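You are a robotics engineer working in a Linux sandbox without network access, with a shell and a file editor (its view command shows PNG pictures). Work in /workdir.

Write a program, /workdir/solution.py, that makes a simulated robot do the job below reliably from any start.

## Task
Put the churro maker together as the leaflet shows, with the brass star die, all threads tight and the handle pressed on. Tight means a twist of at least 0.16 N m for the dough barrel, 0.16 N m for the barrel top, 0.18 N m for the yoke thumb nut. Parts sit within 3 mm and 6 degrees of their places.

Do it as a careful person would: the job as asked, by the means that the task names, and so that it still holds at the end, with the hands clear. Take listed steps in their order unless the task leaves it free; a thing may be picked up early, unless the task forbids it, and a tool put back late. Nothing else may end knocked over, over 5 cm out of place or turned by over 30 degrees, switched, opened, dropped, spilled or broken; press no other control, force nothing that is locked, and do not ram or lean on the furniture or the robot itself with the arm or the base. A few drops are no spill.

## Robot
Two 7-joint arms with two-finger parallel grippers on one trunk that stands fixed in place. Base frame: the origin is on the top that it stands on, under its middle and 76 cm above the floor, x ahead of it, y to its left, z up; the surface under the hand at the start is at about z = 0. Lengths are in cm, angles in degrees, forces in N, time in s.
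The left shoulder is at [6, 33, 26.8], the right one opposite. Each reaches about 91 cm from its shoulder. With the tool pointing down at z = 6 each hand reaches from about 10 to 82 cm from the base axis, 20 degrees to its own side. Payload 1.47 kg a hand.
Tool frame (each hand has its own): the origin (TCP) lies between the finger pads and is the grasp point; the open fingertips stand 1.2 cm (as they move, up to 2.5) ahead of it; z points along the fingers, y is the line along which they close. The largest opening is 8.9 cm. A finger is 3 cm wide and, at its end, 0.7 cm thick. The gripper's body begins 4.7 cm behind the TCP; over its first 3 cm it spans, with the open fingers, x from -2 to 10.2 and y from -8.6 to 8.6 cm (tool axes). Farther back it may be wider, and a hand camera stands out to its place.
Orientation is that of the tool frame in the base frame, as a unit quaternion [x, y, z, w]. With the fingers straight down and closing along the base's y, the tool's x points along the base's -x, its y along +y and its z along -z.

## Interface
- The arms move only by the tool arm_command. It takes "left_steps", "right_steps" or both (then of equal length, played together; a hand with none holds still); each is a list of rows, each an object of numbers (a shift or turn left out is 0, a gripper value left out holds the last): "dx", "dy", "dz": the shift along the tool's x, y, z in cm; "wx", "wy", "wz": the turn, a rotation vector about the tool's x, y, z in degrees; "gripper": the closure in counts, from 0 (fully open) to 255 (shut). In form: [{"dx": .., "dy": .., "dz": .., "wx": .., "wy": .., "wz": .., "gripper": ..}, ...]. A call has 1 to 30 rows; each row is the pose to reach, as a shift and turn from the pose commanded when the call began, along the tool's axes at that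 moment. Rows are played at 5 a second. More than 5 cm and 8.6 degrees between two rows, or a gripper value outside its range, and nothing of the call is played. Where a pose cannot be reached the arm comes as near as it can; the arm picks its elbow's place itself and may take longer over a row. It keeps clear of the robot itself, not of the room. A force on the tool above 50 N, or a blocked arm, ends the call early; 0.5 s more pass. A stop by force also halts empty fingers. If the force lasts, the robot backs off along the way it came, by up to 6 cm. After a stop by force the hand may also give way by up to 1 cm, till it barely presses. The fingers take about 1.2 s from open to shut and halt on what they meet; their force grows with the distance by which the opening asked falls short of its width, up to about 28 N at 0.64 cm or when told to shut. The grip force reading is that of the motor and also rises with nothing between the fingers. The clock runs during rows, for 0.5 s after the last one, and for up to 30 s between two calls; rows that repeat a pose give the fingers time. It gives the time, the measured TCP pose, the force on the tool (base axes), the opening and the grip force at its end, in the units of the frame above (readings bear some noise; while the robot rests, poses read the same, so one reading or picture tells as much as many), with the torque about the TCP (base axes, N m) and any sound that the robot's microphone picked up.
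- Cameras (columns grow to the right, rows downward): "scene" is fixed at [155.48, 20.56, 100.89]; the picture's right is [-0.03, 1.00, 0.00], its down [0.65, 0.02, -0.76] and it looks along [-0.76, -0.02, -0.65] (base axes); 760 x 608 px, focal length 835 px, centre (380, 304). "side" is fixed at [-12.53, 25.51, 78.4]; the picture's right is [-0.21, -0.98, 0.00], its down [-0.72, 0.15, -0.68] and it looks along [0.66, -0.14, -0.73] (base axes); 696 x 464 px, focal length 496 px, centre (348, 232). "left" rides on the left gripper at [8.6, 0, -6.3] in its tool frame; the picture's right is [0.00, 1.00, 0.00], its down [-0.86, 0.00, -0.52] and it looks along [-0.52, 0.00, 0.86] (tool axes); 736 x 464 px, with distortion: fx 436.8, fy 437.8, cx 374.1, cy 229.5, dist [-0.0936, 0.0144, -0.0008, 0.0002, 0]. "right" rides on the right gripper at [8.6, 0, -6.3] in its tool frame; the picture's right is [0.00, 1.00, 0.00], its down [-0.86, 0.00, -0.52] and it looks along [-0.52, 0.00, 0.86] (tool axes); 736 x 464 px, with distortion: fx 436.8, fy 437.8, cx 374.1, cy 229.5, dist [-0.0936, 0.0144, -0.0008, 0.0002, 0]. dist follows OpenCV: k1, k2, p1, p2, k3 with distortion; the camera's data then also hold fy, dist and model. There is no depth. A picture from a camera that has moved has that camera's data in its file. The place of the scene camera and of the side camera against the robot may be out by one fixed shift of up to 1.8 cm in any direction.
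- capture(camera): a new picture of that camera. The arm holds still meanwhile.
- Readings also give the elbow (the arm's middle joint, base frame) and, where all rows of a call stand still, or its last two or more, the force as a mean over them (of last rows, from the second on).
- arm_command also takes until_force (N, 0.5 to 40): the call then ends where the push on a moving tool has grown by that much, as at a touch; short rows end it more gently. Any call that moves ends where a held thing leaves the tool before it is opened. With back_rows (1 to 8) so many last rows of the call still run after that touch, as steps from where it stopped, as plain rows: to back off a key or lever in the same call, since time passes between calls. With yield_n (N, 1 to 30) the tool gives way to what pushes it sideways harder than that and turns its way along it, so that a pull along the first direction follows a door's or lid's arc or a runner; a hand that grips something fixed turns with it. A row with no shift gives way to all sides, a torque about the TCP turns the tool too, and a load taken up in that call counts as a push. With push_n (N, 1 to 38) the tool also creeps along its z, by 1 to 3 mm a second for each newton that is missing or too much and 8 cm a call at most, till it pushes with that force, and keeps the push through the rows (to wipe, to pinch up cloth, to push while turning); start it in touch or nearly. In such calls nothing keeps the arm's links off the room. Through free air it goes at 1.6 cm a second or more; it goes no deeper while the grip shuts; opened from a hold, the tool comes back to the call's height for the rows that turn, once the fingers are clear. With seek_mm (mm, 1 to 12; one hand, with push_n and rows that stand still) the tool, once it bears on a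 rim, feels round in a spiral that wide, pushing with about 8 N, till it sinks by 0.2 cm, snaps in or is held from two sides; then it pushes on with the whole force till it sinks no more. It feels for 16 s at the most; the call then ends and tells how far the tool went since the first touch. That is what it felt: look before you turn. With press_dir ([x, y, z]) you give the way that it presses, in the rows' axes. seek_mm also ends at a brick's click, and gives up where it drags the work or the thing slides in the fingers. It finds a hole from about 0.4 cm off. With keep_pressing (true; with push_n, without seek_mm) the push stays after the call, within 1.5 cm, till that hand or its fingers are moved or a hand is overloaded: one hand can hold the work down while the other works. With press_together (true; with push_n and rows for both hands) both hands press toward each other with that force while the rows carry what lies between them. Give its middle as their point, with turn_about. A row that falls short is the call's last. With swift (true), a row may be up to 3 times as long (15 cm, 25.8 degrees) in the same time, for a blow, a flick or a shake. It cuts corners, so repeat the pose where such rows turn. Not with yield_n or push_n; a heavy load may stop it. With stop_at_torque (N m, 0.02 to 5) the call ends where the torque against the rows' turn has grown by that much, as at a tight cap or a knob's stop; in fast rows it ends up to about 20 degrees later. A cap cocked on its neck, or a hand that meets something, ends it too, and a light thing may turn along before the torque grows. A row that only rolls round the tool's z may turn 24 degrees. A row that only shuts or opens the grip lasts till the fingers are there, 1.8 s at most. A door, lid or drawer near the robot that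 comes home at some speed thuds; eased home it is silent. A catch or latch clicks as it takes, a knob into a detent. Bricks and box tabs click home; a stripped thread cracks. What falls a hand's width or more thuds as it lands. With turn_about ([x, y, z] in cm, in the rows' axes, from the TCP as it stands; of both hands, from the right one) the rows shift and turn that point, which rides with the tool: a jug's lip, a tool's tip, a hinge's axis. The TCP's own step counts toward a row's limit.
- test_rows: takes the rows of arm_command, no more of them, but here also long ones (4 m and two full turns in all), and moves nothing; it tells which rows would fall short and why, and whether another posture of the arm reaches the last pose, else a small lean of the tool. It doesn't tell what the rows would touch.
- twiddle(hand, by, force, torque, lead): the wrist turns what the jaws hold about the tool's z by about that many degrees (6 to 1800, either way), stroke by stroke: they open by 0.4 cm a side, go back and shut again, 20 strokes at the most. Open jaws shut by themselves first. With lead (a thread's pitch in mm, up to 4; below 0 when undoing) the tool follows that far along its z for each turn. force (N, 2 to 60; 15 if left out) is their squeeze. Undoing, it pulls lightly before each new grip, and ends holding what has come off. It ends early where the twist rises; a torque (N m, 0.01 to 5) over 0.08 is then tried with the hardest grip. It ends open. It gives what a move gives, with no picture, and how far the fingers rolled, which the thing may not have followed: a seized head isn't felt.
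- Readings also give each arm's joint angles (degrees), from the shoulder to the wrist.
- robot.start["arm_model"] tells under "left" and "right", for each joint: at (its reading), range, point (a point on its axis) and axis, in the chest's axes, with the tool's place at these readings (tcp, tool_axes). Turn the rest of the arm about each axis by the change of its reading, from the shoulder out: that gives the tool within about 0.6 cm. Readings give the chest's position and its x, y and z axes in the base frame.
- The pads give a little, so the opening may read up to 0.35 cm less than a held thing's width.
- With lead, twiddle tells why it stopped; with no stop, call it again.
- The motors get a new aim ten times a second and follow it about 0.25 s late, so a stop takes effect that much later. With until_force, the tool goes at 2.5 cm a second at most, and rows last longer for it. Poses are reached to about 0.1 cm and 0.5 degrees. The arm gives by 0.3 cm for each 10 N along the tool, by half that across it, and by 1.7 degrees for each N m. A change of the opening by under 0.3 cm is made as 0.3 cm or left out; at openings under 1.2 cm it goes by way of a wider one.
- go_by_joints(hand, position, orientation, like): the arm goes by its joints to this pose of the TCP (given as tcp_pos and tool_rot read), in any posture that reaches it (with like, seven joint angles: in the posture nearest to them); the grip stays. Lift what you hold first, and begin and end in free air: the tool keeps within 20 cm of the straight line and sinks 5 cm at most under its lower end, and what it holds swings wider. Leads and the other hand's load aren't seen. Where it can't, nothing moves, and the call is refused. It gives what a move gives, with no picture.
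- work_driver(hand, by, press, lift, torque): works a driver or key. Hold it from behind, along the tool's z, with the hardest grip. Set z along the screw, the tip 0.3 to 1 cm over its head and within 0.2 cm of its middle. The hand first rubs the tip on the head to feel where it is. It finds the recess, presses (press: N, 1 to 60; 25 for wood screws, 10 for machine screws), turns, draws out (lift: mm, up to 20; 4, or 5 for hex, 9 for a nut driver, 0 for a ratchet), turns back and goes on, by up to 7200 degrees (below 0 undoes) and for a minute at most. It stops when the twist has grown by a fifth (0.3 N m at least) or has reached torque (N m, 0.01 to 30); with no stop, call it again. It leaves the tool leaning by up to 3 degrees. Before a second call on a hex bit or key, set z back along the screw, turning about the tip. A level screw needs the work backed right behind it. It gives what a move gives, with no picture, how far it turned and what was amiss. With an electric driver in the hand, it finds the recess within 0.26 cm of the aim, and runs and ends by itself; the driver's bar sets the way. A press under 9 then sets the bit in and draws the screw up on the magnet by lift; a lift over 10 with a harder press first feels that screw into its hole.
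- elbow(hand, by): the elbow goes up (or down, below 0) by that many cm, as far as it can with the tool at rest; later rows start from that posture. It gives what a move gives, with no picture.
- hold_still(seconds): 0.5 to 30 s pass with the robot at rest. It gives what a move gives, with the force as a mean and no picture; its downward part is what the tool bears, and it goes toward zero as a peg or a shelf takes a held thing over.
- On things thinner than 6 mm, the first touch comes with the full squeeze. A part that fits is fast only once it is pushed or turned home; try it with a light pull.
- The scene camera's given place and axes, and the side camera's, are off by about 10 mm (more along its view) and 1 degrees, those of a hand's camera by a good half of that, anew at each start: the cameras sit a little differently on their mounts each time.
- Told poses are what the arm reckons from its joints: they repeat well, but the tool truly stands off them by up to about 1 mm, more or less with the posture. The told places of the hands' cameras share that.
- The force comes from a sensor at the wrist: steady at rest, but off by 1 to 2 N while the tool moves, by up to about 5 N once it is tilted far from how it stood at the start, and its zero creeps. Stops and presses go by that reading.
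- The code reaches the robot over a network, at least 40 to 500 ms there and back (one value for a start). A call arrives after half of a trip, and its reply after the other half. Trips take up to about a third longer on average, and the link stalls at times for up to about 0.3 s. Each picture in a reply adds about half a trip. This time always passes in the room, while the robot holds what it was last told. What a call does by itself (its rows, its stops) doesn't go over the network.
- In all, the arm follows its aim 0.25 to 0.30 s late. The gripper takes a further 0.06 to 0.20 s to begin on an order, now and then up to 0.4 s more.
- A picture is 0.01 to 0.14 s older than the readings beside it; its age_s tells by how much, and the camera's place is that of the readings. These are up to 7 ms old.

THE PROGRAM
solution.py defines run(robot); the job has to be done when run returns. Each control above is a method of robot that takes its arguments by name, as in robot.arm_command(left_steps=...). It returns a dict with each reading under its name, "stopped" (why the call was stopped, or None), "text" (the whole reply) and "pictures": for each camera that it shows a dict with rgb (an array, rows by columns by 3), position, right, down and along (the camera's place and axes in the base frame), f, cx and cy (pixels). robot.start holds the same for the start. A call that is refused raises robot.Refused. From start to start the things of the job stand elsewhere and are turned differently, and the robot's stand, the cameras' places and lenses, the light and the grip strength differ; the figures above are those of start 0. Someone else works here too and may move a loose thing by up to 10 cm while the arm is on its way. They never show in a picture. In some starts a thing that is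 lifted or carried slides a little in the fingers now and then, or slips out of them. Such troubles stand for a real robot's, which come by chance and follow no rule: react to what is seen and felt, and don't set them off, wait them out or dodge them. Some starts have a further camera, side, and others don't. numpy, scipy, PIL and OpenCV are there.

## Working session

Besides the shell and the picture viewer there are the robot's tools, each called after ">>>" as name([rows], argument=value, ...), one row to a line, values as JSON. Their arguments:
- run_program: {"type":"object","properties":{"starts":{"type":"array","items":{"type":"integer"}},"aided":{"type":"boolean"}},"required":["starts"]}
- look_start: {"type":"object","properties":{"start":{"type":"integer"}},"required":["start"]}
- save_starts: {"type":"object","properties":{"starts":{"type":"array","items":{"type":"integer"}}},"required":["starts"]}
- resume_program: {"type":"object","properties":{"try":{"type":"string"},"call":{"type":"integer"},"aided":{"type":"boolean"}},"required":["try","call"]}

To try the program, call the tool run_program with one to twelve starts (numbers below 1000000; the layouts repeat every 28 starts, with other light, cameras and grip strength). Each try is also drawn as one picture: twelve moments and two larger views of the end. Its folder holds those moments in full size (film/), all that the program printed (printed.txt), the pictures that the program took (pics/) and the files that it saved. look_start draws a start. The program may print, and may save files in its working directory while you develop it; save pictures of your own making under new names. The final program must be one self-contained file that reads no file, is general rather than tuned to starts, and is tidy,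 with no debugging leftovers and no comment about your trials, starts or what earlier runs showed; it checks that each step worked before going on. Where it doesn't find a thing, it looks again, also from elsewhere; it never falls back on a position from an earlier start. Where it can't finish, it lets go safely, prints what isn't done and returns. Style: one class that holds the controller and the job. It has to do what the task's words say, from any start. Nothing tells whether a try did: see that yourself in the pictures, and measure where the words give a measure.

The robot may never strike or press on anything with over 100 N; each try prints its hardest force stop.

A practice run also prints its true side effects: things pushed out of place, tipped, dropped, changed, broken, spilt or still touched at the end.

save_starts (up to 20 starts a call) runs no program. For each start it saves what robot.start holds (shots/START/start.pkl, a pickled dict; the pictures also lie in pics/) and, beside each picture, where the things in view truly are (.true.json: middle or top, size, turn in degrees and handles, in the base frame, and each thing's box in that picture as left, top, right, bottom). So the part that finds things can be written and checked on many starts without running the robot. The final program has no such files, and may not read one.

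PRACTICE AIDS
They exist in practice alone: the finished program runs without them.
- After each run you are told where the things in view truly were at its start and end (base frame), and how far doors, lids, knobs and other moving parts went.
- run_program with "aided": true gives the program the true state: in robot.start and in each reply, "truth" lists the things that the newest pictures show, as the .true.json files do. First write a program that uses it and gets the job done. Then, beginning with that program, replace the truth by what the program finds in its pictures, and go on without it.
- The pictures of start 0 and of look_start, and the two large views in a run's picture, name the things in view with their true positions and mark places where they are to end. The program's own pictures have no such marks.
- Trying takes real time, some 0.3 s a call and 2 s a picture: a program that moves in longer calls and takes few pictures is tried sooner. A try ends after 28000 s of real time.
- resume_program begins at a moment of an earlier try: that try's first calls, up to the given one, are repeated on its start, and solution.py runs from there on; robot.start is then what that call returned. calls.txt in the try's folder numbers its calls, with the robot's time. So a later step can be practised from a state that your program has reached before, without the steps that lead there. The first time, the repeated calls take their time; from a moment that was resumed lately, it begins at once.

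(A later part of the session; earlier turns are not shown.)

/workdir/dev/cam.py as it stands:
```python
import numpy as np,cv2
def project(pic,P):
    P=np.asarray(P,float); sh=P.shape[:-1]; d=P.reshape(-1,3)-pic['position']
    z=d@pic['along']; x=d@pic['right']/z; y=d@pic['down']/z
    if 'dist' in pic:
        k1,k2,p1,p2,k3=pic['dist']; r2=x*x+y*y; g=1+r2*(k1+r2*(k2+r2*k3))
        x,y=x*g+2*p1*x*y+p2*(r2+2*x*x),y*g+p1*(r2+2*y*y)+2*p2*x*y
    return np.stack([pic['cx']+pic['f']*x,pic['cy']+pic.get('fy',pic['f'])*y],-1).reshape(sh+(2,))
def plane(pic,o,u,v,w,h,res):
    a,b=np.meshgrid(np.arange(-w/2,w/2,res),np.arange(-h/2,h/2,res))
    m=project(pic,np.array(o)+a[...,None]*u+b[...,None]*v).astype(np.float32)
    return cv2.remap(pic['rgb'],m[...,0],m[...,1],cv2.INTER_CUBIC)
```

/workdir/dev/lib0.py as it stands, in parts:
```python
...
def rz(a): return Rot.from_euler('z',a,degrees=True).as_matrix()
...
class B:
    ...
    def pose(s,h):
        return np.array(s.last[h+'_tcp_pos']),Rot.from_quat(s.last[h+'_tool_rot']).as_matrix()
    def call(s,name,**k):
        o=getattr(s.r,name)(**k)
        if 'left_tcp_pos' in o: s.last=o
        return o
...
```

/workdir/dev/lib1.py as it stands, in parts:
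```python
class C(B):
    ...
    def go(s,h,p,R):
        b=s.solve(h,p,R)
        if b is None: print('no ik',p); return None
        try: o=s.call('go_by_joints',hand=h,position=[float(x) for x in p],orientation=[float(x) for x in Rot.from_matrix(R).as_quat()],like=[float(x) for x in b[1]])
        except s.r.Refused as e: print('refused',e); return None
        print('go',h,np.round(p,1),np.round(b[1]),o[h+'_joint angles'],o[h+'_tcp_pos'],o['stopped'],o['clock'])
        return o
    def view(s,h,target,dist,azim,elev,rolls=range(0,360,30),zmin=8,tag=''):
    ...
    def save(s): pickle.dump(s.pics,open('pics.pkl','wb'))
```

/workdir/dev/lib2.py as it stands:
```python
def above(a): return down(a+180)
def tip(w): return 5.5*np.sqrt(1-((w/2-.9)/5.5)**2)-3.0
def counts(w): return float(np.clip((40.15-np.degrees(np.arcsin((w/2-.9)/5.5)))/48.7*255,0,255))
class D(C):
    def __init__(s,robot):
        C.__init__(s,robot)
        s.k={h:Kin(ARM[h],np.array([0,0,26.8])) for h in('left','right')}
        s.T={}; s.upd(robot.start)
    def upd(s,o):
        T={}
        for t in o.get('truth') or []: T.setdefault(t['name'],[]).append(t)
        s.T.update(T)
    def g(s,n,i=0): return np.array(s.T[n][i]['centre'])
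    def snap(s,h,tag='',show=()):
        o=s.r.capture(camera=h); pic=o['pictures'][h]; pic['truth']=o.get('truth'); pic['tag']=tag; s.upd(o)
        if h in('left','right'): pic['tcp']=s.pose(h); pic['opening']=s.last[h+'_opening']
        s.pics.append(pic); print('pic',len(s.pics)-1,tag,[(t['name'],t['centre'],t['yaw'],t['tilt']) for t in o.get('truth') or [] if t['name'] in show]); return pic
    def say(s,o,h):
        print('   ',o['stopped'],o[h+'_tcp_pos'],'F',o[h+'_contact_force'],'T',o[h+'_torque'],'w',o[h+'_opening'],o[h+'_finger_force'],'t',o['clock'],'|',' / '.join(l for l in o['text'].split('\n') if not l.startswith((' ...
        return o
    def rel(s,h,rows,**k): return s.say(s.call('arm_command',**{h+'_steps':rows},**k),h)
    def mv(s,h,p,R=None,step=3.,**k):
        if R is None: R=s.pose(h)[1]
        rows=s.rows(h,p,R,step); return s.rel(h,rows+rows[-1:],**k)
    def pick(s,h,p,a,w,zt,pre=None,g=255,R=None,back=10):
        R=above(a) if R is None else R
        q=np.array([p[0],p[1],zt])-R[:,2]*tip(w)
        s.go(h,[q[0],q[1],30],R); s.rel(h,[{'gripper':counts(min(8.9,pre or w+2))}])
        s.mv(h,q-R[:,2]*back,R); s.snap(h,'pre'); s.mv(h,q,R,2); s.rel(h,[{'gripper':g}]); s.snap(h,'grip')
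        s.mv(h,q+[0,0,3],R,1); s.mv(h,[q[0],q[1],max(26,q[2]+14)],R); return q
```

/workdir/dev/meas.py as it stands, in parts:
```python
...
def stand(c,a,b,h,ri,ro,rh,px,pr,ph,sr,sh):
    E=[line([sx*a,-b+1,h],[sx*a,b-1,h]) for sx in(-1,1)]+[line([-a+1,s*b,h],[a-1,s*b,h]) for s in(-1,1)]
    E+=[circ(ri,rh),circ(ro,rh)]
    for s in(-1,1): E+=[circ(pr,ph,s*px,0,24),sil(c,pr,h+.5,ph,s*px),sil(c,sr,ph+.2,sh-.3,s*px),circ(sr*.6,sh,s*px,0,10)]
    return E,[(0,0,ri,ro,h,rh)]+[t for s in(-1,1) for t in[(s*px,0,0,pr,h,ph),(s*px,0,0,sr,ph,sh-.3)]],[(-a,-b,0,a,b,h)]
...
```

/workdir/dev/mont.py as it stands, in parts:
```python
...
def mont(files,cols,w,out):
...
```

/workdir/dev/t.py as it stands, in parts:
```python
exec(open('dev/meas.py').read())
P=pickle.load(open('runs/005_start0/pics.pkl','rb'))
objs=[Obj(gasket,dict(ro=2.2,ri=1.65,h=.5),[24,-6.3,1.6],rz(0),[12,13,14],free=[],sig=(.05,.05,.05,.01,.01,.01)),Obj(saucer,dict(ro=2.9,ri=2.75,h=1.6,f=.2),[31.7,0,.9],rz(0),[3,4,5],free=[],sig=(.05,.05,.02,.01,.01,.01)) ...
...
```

>>> run_program(starts=[11], aided=true)

```text
start 11: the program ran to its end; ended at 285 s after 70 calls; force stops 0; side effects: none; picture: runs/006_start11/film.png
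truly, at the start (base frame, cm): churro maker stand middle [51.0, 26.1, 4.4], turned 45.0 degrees; drip saucer middle [35.5, 9.5, 1.7], turned 48.0 degrees; two-armed yoke middle [16.3, 9.9, 1.8], turned 52.0 degrees; star die middle [34.1, -6.1, 2.5], turned 88.0 degrees; die gasket middle [28.8, 2.1, 1.9], turned 48.0 degrees; dough plunger middle [72.3, 45.6, 8.2], turned 33.0 degrees; yoke thumb nut middle [69.5, 32.9, 2.0], turned 48.0 degrees; yoke thumb nut middle [79.8, 41.5, 2.0], turned 101.0 degrees; dough barrel middle [55.4, 48.7, 6.4], turned 48.0 degrees; barrel top middle [62.9, 42.0, 2.0], turned 48.0 degrees; cross handle middle [71.2, 53.1, 2.0], turned 140.0 degrees; churro maker leaflet middle [29.4, 55.1, 13.3], turned 41.0 degrees; plain die middle [43.0, 2.9, 2.6], turned 48.0 degrees; churro die board middle [31.4, 6.5, 1.2], turned 48.0 degrees
truly, at the end (base frame, cm): churro maker stand middle [50.7, 26.1, 4.4], turned 45.0 degrees; drip saucer middle [26.4, 11.4, 1.7], turned 47.0 degrees; two-armed yoke middle [50.7, 26.1, 7.5], turned 44.0 degrees; star die middle [34.1, -6.1, 2.5], turned 88.0 degrees; die gasket middle [28.8, 2.1, 1.9], turned 48.0 degrees; dough plunger middle [72.3, 45.6, 8.2], turned 33.0 degrees; yoke thumb nut middle [55.1, 30.4, 8.7], turned 35.0 degrees; yoke thumb nut middle [79.8, 41.5, 2.0], turned 101.0 degrees; dough barrel middle [55.4, 48.7, 6.4], turned 48.0 degrees; barrel top middle [62.9, 42.0, 2.0], turned 48.0 degrees; cross handle middle [71.2, 53.1, 2.0], turned 140.0 degrees; churro barrel board middle [65.9, 45.4, 0.7], turned 48.0 degrees; plain die middle [43.0, 2.9, 2.6], turned 48.0 degrees; churro maker leaflet middle [29.4, 55.1, 13.3], turned 41.0 degrees; churro die board middle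 [31.4, 6.5, 1.2], turned 48.0 degrees; grill rail board middle [52.5, 46.9, -25.2], turned 48.0 degrees
0.0] w 2.6 27.9 t 106.4 | 
    None [69.47, 32.89, 26.01] F [-0.2, -0.2, -0.6] T [0.02, -0.04, 0.01] w 2.6 28.1 t 108.8 | 
go left [55.4 30.5 24. ] [  3.   4.  -0. 110.   0.  66.   3.] [0.4, 4.2, 2.7, 110.1, -0.3, 65.5, 3.1] [55.4, 30.49, 23.95] None 110.6
    None [55.29, 30.43, 12.72] F [-0.5, 0.1, -0.4] T [-0.01, -0.07, 0.01] w 2.6 28.1 t 112.4 | 
pic 12 nut held [('yoke thumb nut', [55.3, 30.4, 10.5], 49.0, 0), ('yoke thumb nut', [79.8, 41.5, 2.0], 101.0, 0)]
    stopped in row 4 (left hand): the force on the tool changed by as much as was asked; the commanded pose now lies on the row's line, as far along as the tool got [55.32, 30.48, 11.94] F [-1.0, 0.1, 0.0] T [-0.01, -0.03, 0.01] w 2.6 27.4 t 114.5 | stopped in row 4 (left hand): the force on the tool changed by as much as was asked; the commanded pose now lies on the row's line, as far along as the tool got
pic 13 nut held [('yoke thumb nut', [55.3, 30.5, 9.7], 49.0, 1), ('yoke thumb nut', [79.8, 41.5, 2.0], 101.0, 0)]
    stopped in row 3 (left hand): it sank and bears again, or is held from two sides; the commanded pose is now the measured one [55.16, 30.43, 11.46] F [0.4, 0.7, 0.7] T [0.0, -0.03, 0.03] w 2.55 27.3 t 122.5 | the left tool went since the first touch: [-0.19, -0.04, -0.49] / stopped in row 3 (left hand): it sank and bears again, or is held from two sides; the commanded pose is now the measured one
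pic 14 nut held [('yoke thumb nut', [55.1, 30.4, 9.3], 51.0, 0), ('yoke thumb nut', [79.8, 41.5, 2.0], 101.0, 0)]
    None [55.15, 30.45, 11.2] F [-0.5, -0.3, 0.0] T [0.06, -0.08, 0.02] w 3.84 0.1 t 186.0 | fingers rolled: 1060.0 / strokes: 7
pic 15 nut tw [('churro maker stand', [50.7, 26.1, 4.4], 45.0, 0), ('yoke thumb nut', [55.1, 30.4, 9.0], 73.0, 0), ('yoke thumb nut', [79.8, 41.5, 2.0], 101.0, 0)]
    None [55.17, 30.41, 10.89] F [-0.2, -0.1, 0.2] T [0.03, -0.03, 0.01] w 3.81 0.1 t 248.0 | fingers rolled: 900.0 / strokes: 6
pic 16 nut tw [('churro maker stand', [50.7, 26.1, 4.4], 45.0, 0), ('yoke thumb nut', [55.1, 30.4, 8.7], -95.0, 0), ('yoke thumb nut', [79.8, 41.5, 2.0], 101.0, 0)]
    the twist at the wrist rose to the torque asked for [55.19, 30.46, 10.83] F [-0.4, -0.1, 0.2] T [0.03, -0.06, 0.02] w 3.61 0.0 t 284.2 | fingers rolled: 221.0 / strokes: 4 / stopped: the twist at the wrist rose to the torque asked for
pic 17 nut tw [('churro maker stand', [50.7, 26.1, 4.4], 45.0, 0), ('yoke thumb nut', [55.1, 30.4, 8.7], 35.0, 0), ('yoke thumb nut', [79.8, 41.5, 2.0], 101.0, 0)]
```

```bash
cd /workdir; cat $(ls -d runs/* | tail -1)/printed.txt | cut -c1-330
```

```text
    None [35.62, 53.28, 34.08] F [0.0, -0.1, 0.1] T [0.02, -0.01, 0.0] w 7.87 0.1 t 1.1 | 
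    None [35.62, 53.28, 34.08] F [0.0, 0.1, 0.0] T [-0.01, 0.0, -0.01] w 6.8 0.1 t 2.5 | 
    None [35.62, 53.28, 34.08] F [0.0, 0.2, 0.0] T [-0.02, 0.0, 0.0] w 5.4 0.0 t 3.8 | 
    None [35.62, 53.28, 34.08] F [-0.2, -0.1, -0.1] T [0.02, -0.03, 0.0] w 4.0 0.0 t 5.3 | 
    None [35.62, 53.28, 34.08] F [-0.1, 0.1, -0.1] T [-0.01, -0.01, 0.0] w 2.6 0.0 t 6.4 | 
    None [35.62, 53.28, 34.08] F [0.1, -0.1, 0.0] T [0.02, 0.02, 0.0] w 1.2 0.0 t 7.9 | 
    None [35.62, 53.28, 34.08] F [-0.2, 0.0, -0.2] T [0.0, -0.02, 0.0] w 0.0 22.8 t 9.0 | 
    None [35.62, 53.28, 34.08] F [-0.2, -0.1, 0.1] T [0.02, -0.02, 0.0] w 1.88 0.0 t 10.4 | 
    None [35.62, 53.28, 34.08] F [-0.1, 0.0, -0.1] T [0.0, -0.02, 0.0] w 4.0 0.1 t 11.9 | 
    None [35.62, 53.28, 34.08] F [0.1, 0.2, 0.2] T [-0.02, 0.02, 0.0] w 4.0 0.1 t 12.9 | 
    None [35.62, 53.28, 34.08] F [-0.1, -0.1, 0.0] T [0.01, -0.01, 0.0] w 4.28 0.0 t 14.4 | 
    None [35.62, 53.28, 34.08] F [0.0, 0.0, -0.1] T [0.0, -0.01, 0.0] w 8.88 0.1 t 16.2 | 
go right [ 25 -45  35] [-29. -49.  -2. 136.  -1.  94. -10.] [-28.2, -49.7, -2.3, 136.0, -1.8, 93.4, -9.8] [24.99, -45.01, 35.0] None 19.8
saucer
go left [35.5  9.5 30. ] [ 36. -20.   2. 125.   1.  75.  18.] [34.7, -19.7, 3.4, 124.8, 1.1, 75.0, 17.4] [35.43, 9.41, 30.0] None 23.2
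    None [35.55, 9.48, 29.99] F [-0.2, 0.0, 0.0] T [0.0, -0.02, 0.0] w 7.56 0.0 t 24.6 | 
    None [35.56, 9.48, 13.56] F [0.1, -0.1, -0.1] T [0.02, 0.02, 0.0] w 7.56 0.2 t 26.9 | 
pic 0 pre []
    None [35.42, 9.52, 3.58] F [-0.1, -0.3, 0.0] T [0.04, -0.01, -0.01] w 7.56 0.1 t 29.2 | 
    None [35.41, 9.52, 3.59] F [0.0, -0.2, -0.1] T [0.03, 0.01, -0.01] w 0.0 16.2 t 31.2 | 
pic 1 grip []
    None [35.56, 9.48, 6.55] F [-0.2, 0.1, -0.1] T [-0.01, -0.02, 0.0] w 0.0 16.9 t 33.2 | 
    None [35.56, 9.45, 26.06] F [-0.3, 0.0, -0.3] T [0.0, -0.04, 0.0] w 0.0 16.7 t 35.7 | 
go left [51.  26.1 22. ] [  9.  -2.   0. 121.   0.  61.   9.] [17.6, -2.1, -8.8, 120.7, -0.4, 61.4, 8.9] [51.05, 26.14, 21.98] None 37.3
    None [51.01, 26.02, 6.46] F [0.0, 0.3, 0.1] T [-0.04, 0.0, 0.0] w 0.0 16.4 t 39.5 | 
pic 2 saucer held [('drip saucer', [26.4, 11.4, 1.7], 47.0, 0)]
    stopped in row 7 (left hand): the force on the tool changed by as much as was asked; the commanded pose now lies on the row's line, as far along as the tool got [51.08, 26.11, 4.25] F [-0.5, -0.1, 0.3] T [0.01, -0.07, 0.0] w 0.0 17.1 t 42.1 | stopped in row 7 (left hand): the force on the tool changed by as much as was asked
    None [51.13, 26.11, 4.29] F [-0.1, 0.1, 0.0] T [-0.02, -0.01, 0.0] w 6.69 0.1 t 44.1 | 
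    None [50.91, 26.11, 21.99] F [-0.4, -0.4, -0.3] T [0.07, -0.05, 0.01] w 6.69 0.0 t 46.3 | 
pic 3 saucer set [('drip saucer', [26.4, 11.4, 1.7], 47.0, 0)]
yoke
go left [16.3  9.9 30. ] [ 36. -49.  20. 142.  15.  86. 100.] [34.3, -49.9, 20.7, 141.9, 15.9, 86.2, 98.8] [16.31, 9.93, 29.99] None 49.5
    None [16.32, 9.92, 29.99] F [0.0, 0.0, 0.0] T [0.0, 0.01, 0.0] w 7.59 0.1 t 50.9 | 
    None [16.34, 9.97, 13.26] F [-0.1, -0.1, -0.2] T [0.01, -0.01, 0.01] w 7.59 0.0 t 53.1 | 
pic 4 pre []
    None [16.26, 9.92, 3.2] F [-0.3, -0.1, -0.3] T [0.02, -0.04, 0.0] w 7.59 0.0 t 55.6 | 
    None [16.25, 9.91, 3.21] F [-0.1, 0.1, -0.2] T [0.03, -0.01, 0.01] w 5.8 27.4 t 57.8 | 
pic 5 grip []
    None [16.31, 9.91, 6.24] F [-0.1, -0.2, -1.4] T [0.03, -0.02, 0.0] w 5.8 26.9 t 60.0 | 
    None [16.22, 9.83, 25.93] F [0.0, 0.1, -1.5] T [-0.01, -0.01, 0.0] w 5.8 27.9 t 62.5 | 
go left [51.  26.1 24. ] [  7.  -3.   1. 118.   0.  65.  54.] [8.0, -3.2, 0.9, 118.5, 0.0, 64.7, 53.9] [50.95, 26.0, 24.03] None 65.2
    None [51.0, 26.13, 11.59] F [0.0, 0.1, -1.4] T [-0.01, 0.0, 0.0] w 5.8 27.3 t 67.3 | 
pic 6 yoke held [('two-armed yoke', [51.0, 26.1, 10.2], 45.0, 0)]
    stopped in row 12 (left hand): the force on the tool changed by as much as was asked; the commanded pose now lies on the row's line, as far along as the tool got [51.01, 26.07, 8.92] F [-0.2, -0.1, 0.4] T [0.03, -0.01, 0.01] w 5.8 27.4 t 70.8 | stopped in row 12 (left hand): the force on the tool changed by as much as was as
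pic 7 yoke held [('two-armed yoke', [51.0, 26.1, 7.5], 45.0, 0)]
    None [50.77, 26.15, 8.51] F [-1.4, 0.7, 7.3] T [-0.02, -0.04, -0.13] w 5.8 26.4 t 88.6 | the left tool went since the first touch: [-0.23, 0.07, -0.42]
pic 8 yoke held [('churro maker stand', [50.7, 26.1, 4.4], 45.0, 0), ('two-armed yoke', [50.8, 26.1, 7.5], 44.0, 0)]
    None [50.79, 26.3, 8.49] F [0.0, 0.1, -0.3] T [-0.01, 0.0, 0.01] w 6.72 0.1 t 91.6 | 
    None [50.92, 26.08, 21.57] F [-0.2, 0.1, -0.1] T [-0.02, -0.03, 0.01] w 6.72 0.1 t 93.6 | 
pic 9 yoke set [('two-armed yoke', [50.7, 26.1, 7.5], 44.0, 0)]
nut
go left [69.5 32.9 30. ] [ 0. 36. -0. 54.  0. 89.  0.] [-1.0, 36.7, 2.0, 53.8, -1.2, 89.8, 0.8] [69.54, 32.9, 29.94] None 96.3
    None [69.53, 32.9, 29.95] F [-0.3, 0.1, 0.1] T [-0.02, -0.04, 0.01] w 4.2 0.1 t 97.7 | 
    None [69.54, 32.87, 14.36] F [-0.2, -0.2, 0.0] T [0.02, -0.02, 0.01] w 4.2 0.1 t 99.9 | 
pic 10 pre []
    None [69.47, 32.95, 4.23] F [-0.3, -0.2, -0.2] T [0.03, -0.03, 0.01] w 4.2 0.2 t 102.5 | 
    None [69.48, 32.94, 4.26] F [-0.2, -0.3, 0.2] T [0.05, -0.02, 0.01] w 2.6 27.7 t 104.1 | 
pic 11 grip []
    None [69.49, 32.95, 7.28] F [-0.1, -0.2, -0.5] T [0.02, -0.01, 0.0] w 2.6 27.9 t 106.4 | 
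    None [69.47, 32.89, 26.01] F [-0.2, -0.2, -0.6] T [0.02, -0.04, 0.01] w 2.6 28.1 t 108.8 | 
go left [55.4 30.5 24. ] [  3.   4.  -0. 110.   0.  66.   3.] [0.4, 4.2, 2.7, 110.1, -0.3, 65.5, 3.1] [55.4, 30.49, 23.95] None 110.6
    None [55.29, 30.43, 12.72] F [-0.5, 0.1, -0.4] T [-0.01, -0.07, 0.01] w 2.6 28.1 t 112.4 | 
pic 12 nut held [('yoke thumb nut', [55.3, 30.4, 10.5], 49.0, 0), ('yoke thumb nut', [79.8, 41.5, 2.0], 101.0, 0)]
    stopped in row 4 (left hand): the force on the tool changed by as much as was asked; the commanded pose now lies on the row's line, as far along as the tool got [55.32, 30.48, 11.94] F [-1.0, 0.1, 0.0] T [-0.01, -0.03, 0.01] w 2.6 27.4 t 114.5 | stopped in row 4 (left hand): the force on the tool changed by as much as was as
pic 13 nut held [('yoke thumb nut', [55.3, 30.5, 9.7], 49.0, 1), ('yoke thumb nut', [79.8, 41.5, 2.0], 101.0, 0)]
    stopped in row 3 (left hand): it sank and bears again, or is held from two sides; the commanded pose is now the measured one [55.16, 30.43, 11.46] F [0.4, 0.7, 0.7] T [0.0, -0.03, 0.03] w 2.55 27.3 t 122.5 | the left tool went since the first touch: [-0.19, -0.04, -0.49] / stopped in row 3 (left hand): it sank and bears agai
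pic 14 nut held [('yoke thumb nut', [55.1, 30.4, 9.3], 51.0, 0), ('yoke thumb nut', [79.8, 41.5, 2.0], 101.0, 0)]
    None [55.15, 30.45, 11.2] F [-0.5, -0.3, 0.0] T [0.06, -0.08, 0.02] w 3.84 0.1 t 186.0 | fingers rolled: 1060.0 / strokes: 7
pic 15 nut tw [('churro maker stand', [50.7, 26.1, 4.4], 45.0, 0), ('yoke thumb nut', [55.1, 30.4, 9.0], 73.0, 0), ('yoke thumb nut', [79.8, 41.5, 2.0], 101.0, 0)]
    None [55.17, 30.41, 10.89] F [-0.2, -0.1, 0.2] T [0.03, -0.03, 0.01] w 3.81 0.1 t 248.0 | fingers rolled: 900.0 / strokes: 6
pic 16 nut tw [('churro maker stand', [50.7, 26.1, 4.4], 45.0, 0), ('yoke thumb nut', [55.1, 30.4, 8.7], -95.0, 0), ('yoke thumb nut', [79.8, 41.5, 2.0], 101.0, 0)]
    the twist at the wrist rose to the torque asked for [55.19, 30.46, 10.83] F [-0.4, -0.1, 0.2] T [0.03, -0.06, 0.02] w 3.61 0.0 t 284.2 | fingers rolled: 221.0 / strokes: 4 / stopped: the twist at the wrist rose to the torque asked for
pic 17 nut tw [('churro maker stand', [50.7, 26.1, 4.4], 45.0, 0), ('yoke thumb nut', [55.1, 30.4, 8.7], 35.0, 0), ('yoke thumb nut', [79.8, 41.5, 2.0], 101.0, 0)]
```

```bash
cd /workdir
cat > dev/show.py <<'E'
import pickle,sys; sys.path.insert(0,'dev')
from cam import *; from mont import mont
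P=pickle.load(open(sys.argv[1]+'/pics.pkl','rb'))
ims=[]
for i in (map(int,sys.argv[4:]) if len(sys.argv)>4 else range(len(P))):
    im=np.ascontiguousarray(P[i]['rgb'][...,::-1]); cv2.putText(im,f"{i} {P[i]['tag']}",(3,20),0,.7,(0,255,0),2); ims.append(im)
mont(ims,int(sys.argv[2]),int(sys.argv[3]),'v/a.png')
E
python3 dev/show.py runs/006_start11 3 600 1 5 6 7 10 11 12 14 17; ls -la --time-style=full-iso runs/006_start11 runs/006_start11/pics | head -30
```

```text
runs/006_start11:
total 19692
drwxr-xr-x 4 agent agent     4096 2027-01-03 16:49:32.224146457 +0000 .
drwxr-xr-x 6 agent agent     4096 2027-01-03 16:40:24.468120270 +0000 ..
-rw-r--r-- 1 agent agent     1466 1970-01-01 00:00:00.000000000 +0000 calls.txt
drwxr-xr-x 2 agent agent     4096 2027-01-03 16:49:32.208146456 +0000 film
-rw-r--r-- 1 agent agent  1628766 1970-01-01 00:00:00.000000000 +0000 film.png
drwxr-xr-x 2 agent agent     4096 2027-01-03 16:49:15.027467664 +0000 pics
-rw-r--r-- 1 agent agent 18493104 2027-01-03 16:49:15.052145636 +0000 pics.pkl
-rw-r--r-- 1 agent agent     8002 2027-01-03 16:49:15.040145635 +0000 printed.txt
-rw-r--r-- 1 agent agent    10862 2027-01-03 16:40:24.475258001 +0000 solution.py

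runs/006_start11/pics:
total 11664
drwxr-xr-x 2 agent agent   4096 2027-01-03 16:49:15.027467664 +0000 .
drwxr-xr-x 4 agent agent   4096 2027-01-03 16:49:32.224146457 +0000 ..
-rw-r--r-- 1 agent agent    269 1970-01-01 00:00:00.000000000 +0000 000_left.json
-rw-r--r-- 1 agent agent 577741 1970-01-01 00:00:00.000000000 +0000 000_left.png
-rw-r--r-- 1 agent agent    272 1970-01-01 00:00:00.000000000 +0000 000_right.json
-rw-r--r-- 1 agent agent 469308 1970-01-01 00:00:00.000000000 +0000 000_right.png
-rw-r--r-- 1 agent agent    192 1970-01-01 00:00:00.000000000 +0000 000_scene.json
-rw-r--r-- 1 agent agent 743322 1970-01-01 00:00:00.000000000 +0000 000_scene.png
-rw-r--r-- 1 agent agent    195 1970-01-01 00:00:00.000000000 +0000 000_side.json
-rw-r--r-- 1 agent agent 524014 1970-01-01 00:00:00.000000000 +0000 000_side.png
-rw-r--r-- 1 agent agent    273 1970-01-01 00:00:00.000000000 +0000 021_left.json
-rw-r--r-- 1 agent agent 526309 1970-01-01 00:00:00.000000000 +0000 021_left.png
-rw-r--r-- 1 agent agent    276 1970-01-01 00:00:00.000000000 +0000 025_left.json
-rw-r--r-- 1 agent agent 501909 1970-01-01 00:00:00.000000000 +0000 025_left.png
-rw-r--r-- 1 agent agent    273 1970-01-01 00:00:00.000000000 +0000 031_left.json
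-rw-r--r-- 1 agent agent 514661 1970-01-01 00:00:00.000000000 +0000 031_left.png
```

View /workdir/v/a.png

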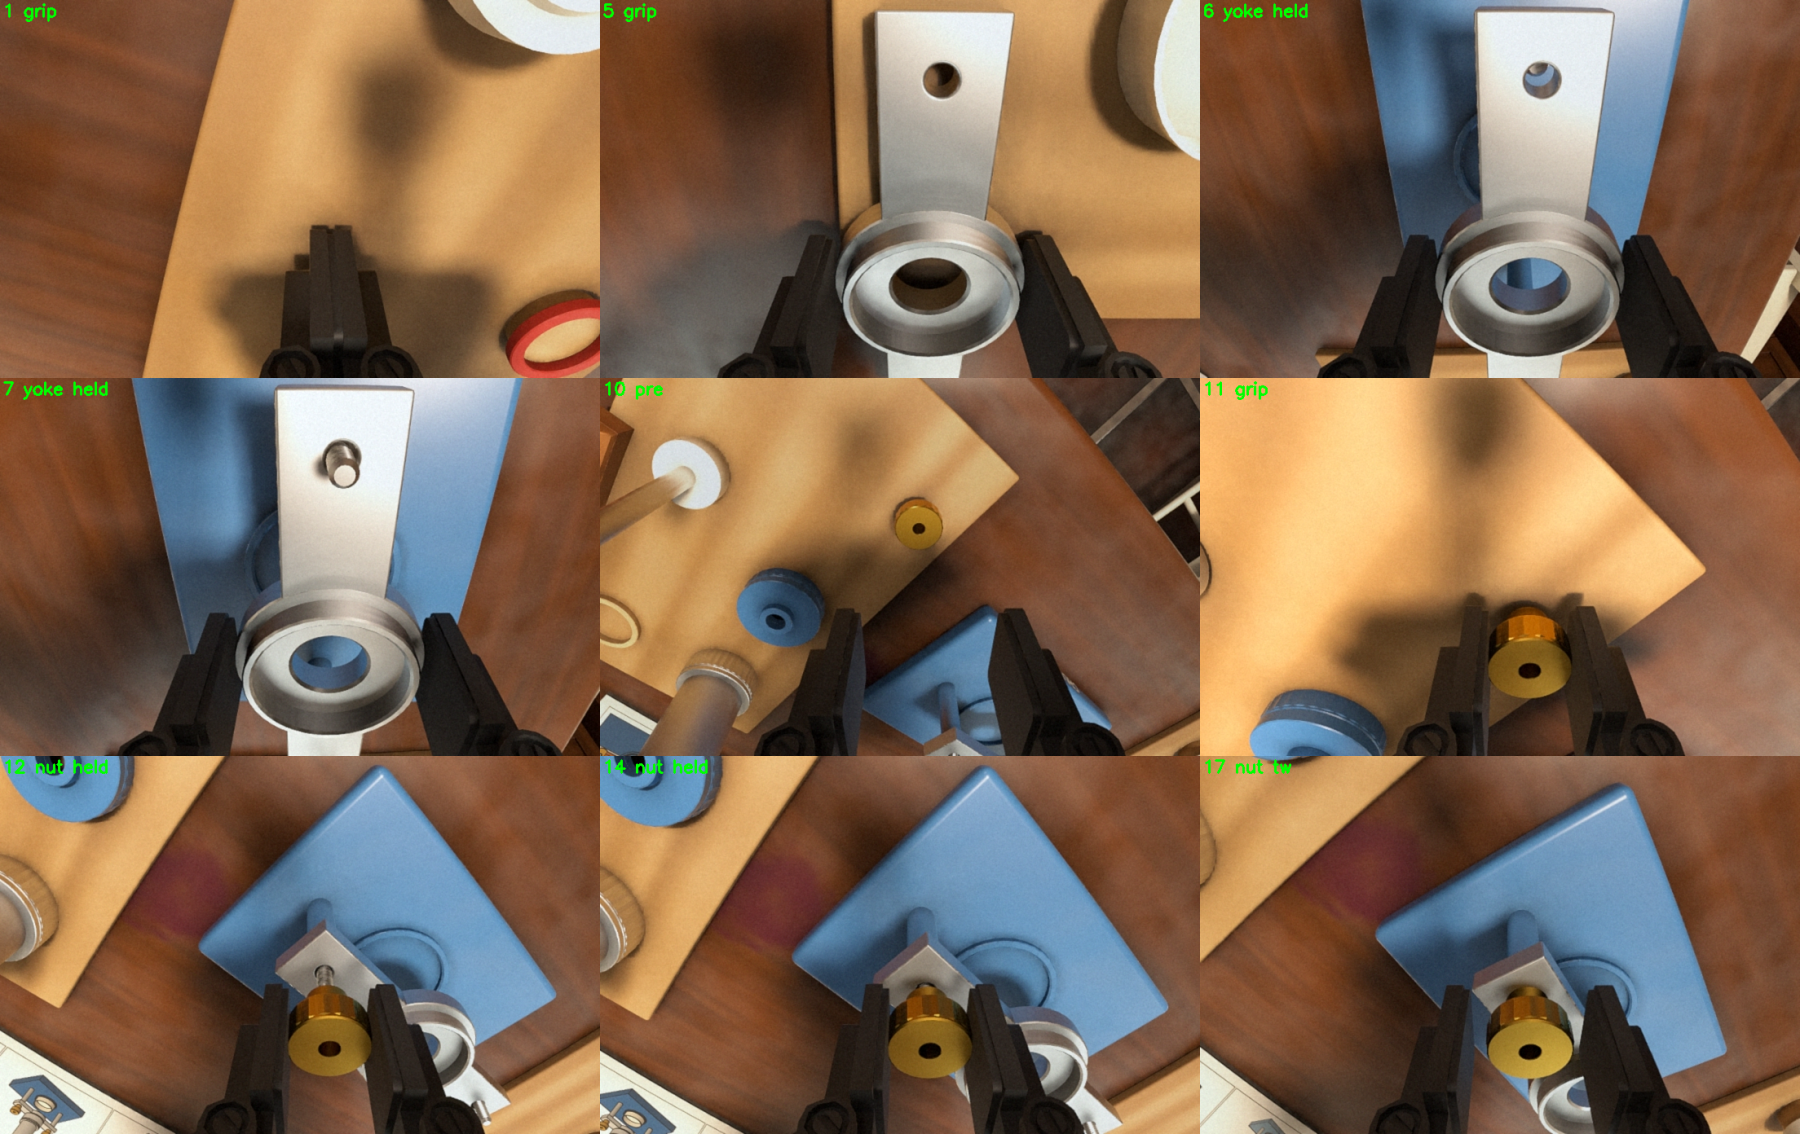

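```bash
cd /workdir; python3 - <<'E'
s=open('dev/lib2.py').read()
s=s.replace("def counts(w): return float(np.clip((40.15-np.degrees(np.arcsin((w/2-.9)/5.5)))/48.7*255,0,255))","def counts(w): return float(np.clip((8.9-w)/8.9*255,0,255))")
s=s.replace("'t',o['clock'],'|',","'t',o['clock'],'rt',round(time.time()-T0),'|',").replace("print('   ',o['stopped'],","print('   ',")
s=s.replace("class D(C):","T0=time.time()\nclass D(C):")
s+='''
    def fetch(s,h,name,a,w,zt,pre=None,g=255,back=9,hi=26):
        R=above(a); near=s.g(name)
        s.go(h,[near[0],near[1],max(hi,zt+back+3)],R); s.snap(h,'over '+name)
        p=min(s.T[name],key=lambda t:np.linalg.norm(np.array(t['centre'])-near))['centre']
        q=np.array([p[0],p[1],zt+tip(w)])
        s.mv(h,q+[0,0,back],R,grip=counts(min(8.9,pre or w+2))); s.snap(h,'pre '+name); s.mv(h,q,R,2); s.rel(h,[{'gripper':g}])
        s.mv(h,[q[0],q[1],max(hi,q[2]+5)],R); return q
    def mv(s,h,p,R=None,step=3.,grip=None,**k):
        if R is None: R=s.pose(h)[1]
        rows=s.rows(h,p,R,step,grip=grip); return s.rel(h,rows+rows[-1:],**k)
'''
open('dev/lib2.py','w').write(s)
E
cat > dev/e1.py <<'E'
def run(robot):
    b=D(robot); h='left'
    try: (A if b.g('churro maker stand')[0]>50.5 else Bx)(b,h)
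    finally: b.save()
def A(b,h):
    b.go('right',[25,-45,35],above(-20))
    S=b.g('churro maker stand'); ya=b.T['churro maker stand'][0]['yaw']; u=rz(ya)[:,0]
    print('die first, to draw the mover'); 
    Y=b.T['two-armed yoke'][0]
    q=b.fetch(h,'two-armed yoke',Y['yaw'],5.8,0.9+.2)
    R=above(ya); b.go(h,[S[0],S[1],20],R); b.mv(h,[S[0],S[1],q[2]-.9+8.7+.6],R)
    b.mv(h,[S[0],S[1],q[2]-.9+6],R,.4,until_force=4); b.rel(h,[{'gripper':counts(7)}]); b.mv(h,[S[0],S[1],20],R); b.snap(h,'yoke set',['two-armed yoke','churro maker stand'])
    print('die'); q=b.fetch(h,'star die',-30,4.4,.9+1.9)
    b.go(h,[S[0],S[1],20],R); b.mv(h,[S[0],S[1],q[2]-.9+8.7],R); b.snap(h,'die held',['star die'])
    b.mv(h,[S[0],S[1],q[2]-.9+5.5],R,.4,until_force=3); b.rel(h,[{'gripper':counts(5.6)}]); b.mv(h,[S[0],S[1],20],R); b.snap(h,'die set',['star die'])
    print('gasket'); q=b.fetch(h,'die gasket',-30,4.4,1.35,g=counts(4.15))
    b.go(h,[S[0],S[1],20],R); b.mv(h,[S[0],S[1],q[2]-1.6+9.9],R); b.snap(h,'gasket held',['die gasket'])
    b.mv(h,[S[0],S[1],q[2]-1.6+8.6],R,.2,until_force=2); b.snap(h,'gasket held',['die gasket']); b.rel(h,[{'gripper':counts(5.6)}]); b.mv(h,[S[0],S[1],20],R); b.snap(h,'gasket set',['die gasket'])
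    print('barrel'); q=b.fetch(h,'dough barrel',10,4.8,11.9-3,hi=30)
    R=above(-100); b.go(h,[S[0],S[1],30],R); b.mv(h,[S[0],S[1],q[2]-.9+10],R); b.snap(h,'barrel held',['dough barrel'])
    b.mv(h,[S[0],S[1],q[2]-.9+7],R,.3,until_force=3); b.snap(h,'barrel held',['dough barrel'])
    for i in range(3):
        o=b.say(b.call('twiddle',hand=h,by=360,lead=2.0,torque=0.24),h); b.snap(h,'barrel tw',['dough barrel','churro maker stand','die gasket'])
        if o['stopped']: break
    b.mv(h,[S[0],S[1],30]); b.snap(h,'barrel set')
    print('plunger'); q=b.fetch(h,'dough plunger',10,1.,15.5-3.2,hi=36,pre=4,back=6)
    R=above(0); b.go(h,[S[0],S[1],37],R); b.mv(h,[S[0],S[1],q[2]-.9+19.6],R); b.snap(h,'plunger held',['dough plunger'])
    b.mv(h,[S[0],S[1],q[2]-.9+14],R,.4,until_force=5); b.mv(h,[S[0],S[1],q[2]-.9+7.5],R,.5,until_force=5); b.snap(h,'plunger held',['dough plunger'])
    b.rel(h,[{'gripper':counts(4)}]); b.mv(h,[S[0],S[1],33],R); b.snap(h,'plunger set',['dough plunger'])
    print('top'); q=b.fetch(h,'barrel top',10,5.6,.9+.3,hi=31)
    b.go(h,[S[0],S[1],31],R); b.mv(h,[S[0],S[1],q[2]-.9+24.6],R); b.snap(h,'top held',['barrel top'])
    b.mv(h,[S[0],S[1],q[2]-.9+17],R,.4,until_force=3); b.snap(h,'top held',['barrel top'])
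    for i in range(3):
        o=b.say(b.call('twiddle',hand=h,by=360,lead=2.0,torque=0.22),h); b.snap(h,'top tw',['barrel top','dough barrel','dough plunger'])
        if o['stopped']: break
    b.mv(h,[S[0],S[1],33]); b.snap(h,'top set')
    print('handle'); q=b.fetch(h,'cross handle',b.T['cross handle'][0]['yaw']-180,2.2,.9+.3,hi=31)
    R=above(ya); b.go(h,[S[0],S[1],32],R); b.mv(h,[S[0],S[1],q[2]-.9+24.6],R); b.snap(h,'handle held',['cross handle','dough plunger'])
    b.mv(h,[S[0],S[1],q[2]-.9+21],R,.2,until_force=4); b.snap(h,'handle held',['cross handle','dough plunger'])
    for f in (8,8,8):
        b.rel(h,[{'dz':.1*i} for i in range(1,20)],until_force=f); b.snap(h,'handle held',['cross handle','dough plunger'])
    b.rel(h,[{'gripper':counts(4)}]); b.mv(h,[S[0],S[1],36],R); b.snap(h,'end',['cross handle','dough plunger'])
def Bx(b,h):
    S=b.g('churro maker stand'); ya=b.T['churro maker stand'][0]['yaw']; u=rz(ya)[:,0]
    for name,w,zt,a in (('barrel top',5.6,1.3,10),('cross handle',2.2,1.2,-15),('dough plunger',1,8.5,10),('yoke thumb nut',2.6,1.9,0)):
        if name=='dough plunger': zt=12.3
        q=b.fetch(h,name,a,w,zt,hi=34)
        Rl=above(0)@Rot.from_euler('x',75,degrees=True).as_matrix()
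        if Rl[1,2]>0: Rl=above(0)@Rot.from_euler('x',-75,degrees=True).as_matrix()
        b.go(h,[48,15,40],Rl); b.snap(h,'held '+name); c=np.array([48,15,40])+Rl[:,2]*(2 if name!='dough plunger' else 2)
        for az,el in ((90,-10),(50,10)) if name!='dough plunger' else ((20,30),(40,60)):
            b.view('right',c,22,az,el,tag='under '+name)
        b.go('right',[30,-30,38],above(0))
        b.go(h,[q[0],q[1],30],above(a)); b.mv(h,q+[0,0,.1],above(a)); 
        if name!='yoke thumb nut':
            b.rel(h,[{'gripper':counts(w+2)}]); b.mv(h,q+[0,0,5]); b.snap(h,'back '+name); b.mv(h,[q[0],q[1],30])
    b.mv(h,[q[0],q[1],26])
    P=S+6.2*u; R=above(0); b.go(h,[P[0],P[1],24],R); b.mv(h,[P[0],P[1],q[2]-.9+8.7+.6],R)
    b.mv(h,[P[0],P[1],q[2]-.9+7],R,.3,until_force=3); b.snap(h,'nut held',['yoke thumb nut'])
    for k in range(3):
        o=b.rel(h,[{'wz':24*i,'dz':.1*24*i/360} for i in range(1,7 if k==0 else 13)],stop_at_torque=.1); print(o['left_joint angles'],o["left joints allow a turn about the tool's z of"])
        b.rel(h,[{'gripper':counts(3.6)}]); b.rel(h,[{'wz':-24*i} for i in range(1,13)]); b.rel(h,[{'gripper':255}]); b.snap(h,'nut',['yoke thumb nut'])
    b.rel(h,[{'gripper':counts(3.6)}])
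    for k in (1,-1):
        try: b.rel(h,[{'wz':k*70*i} for i in range(1,4)],swift=True)
        except b.r.Refused as e: print(e)
E
cat dev/lib0.py dev/kin.py dev/arm.py dev/lib1.py dev/lib2.py dev/e1.py > solution.py
```

```text
(no output)
```

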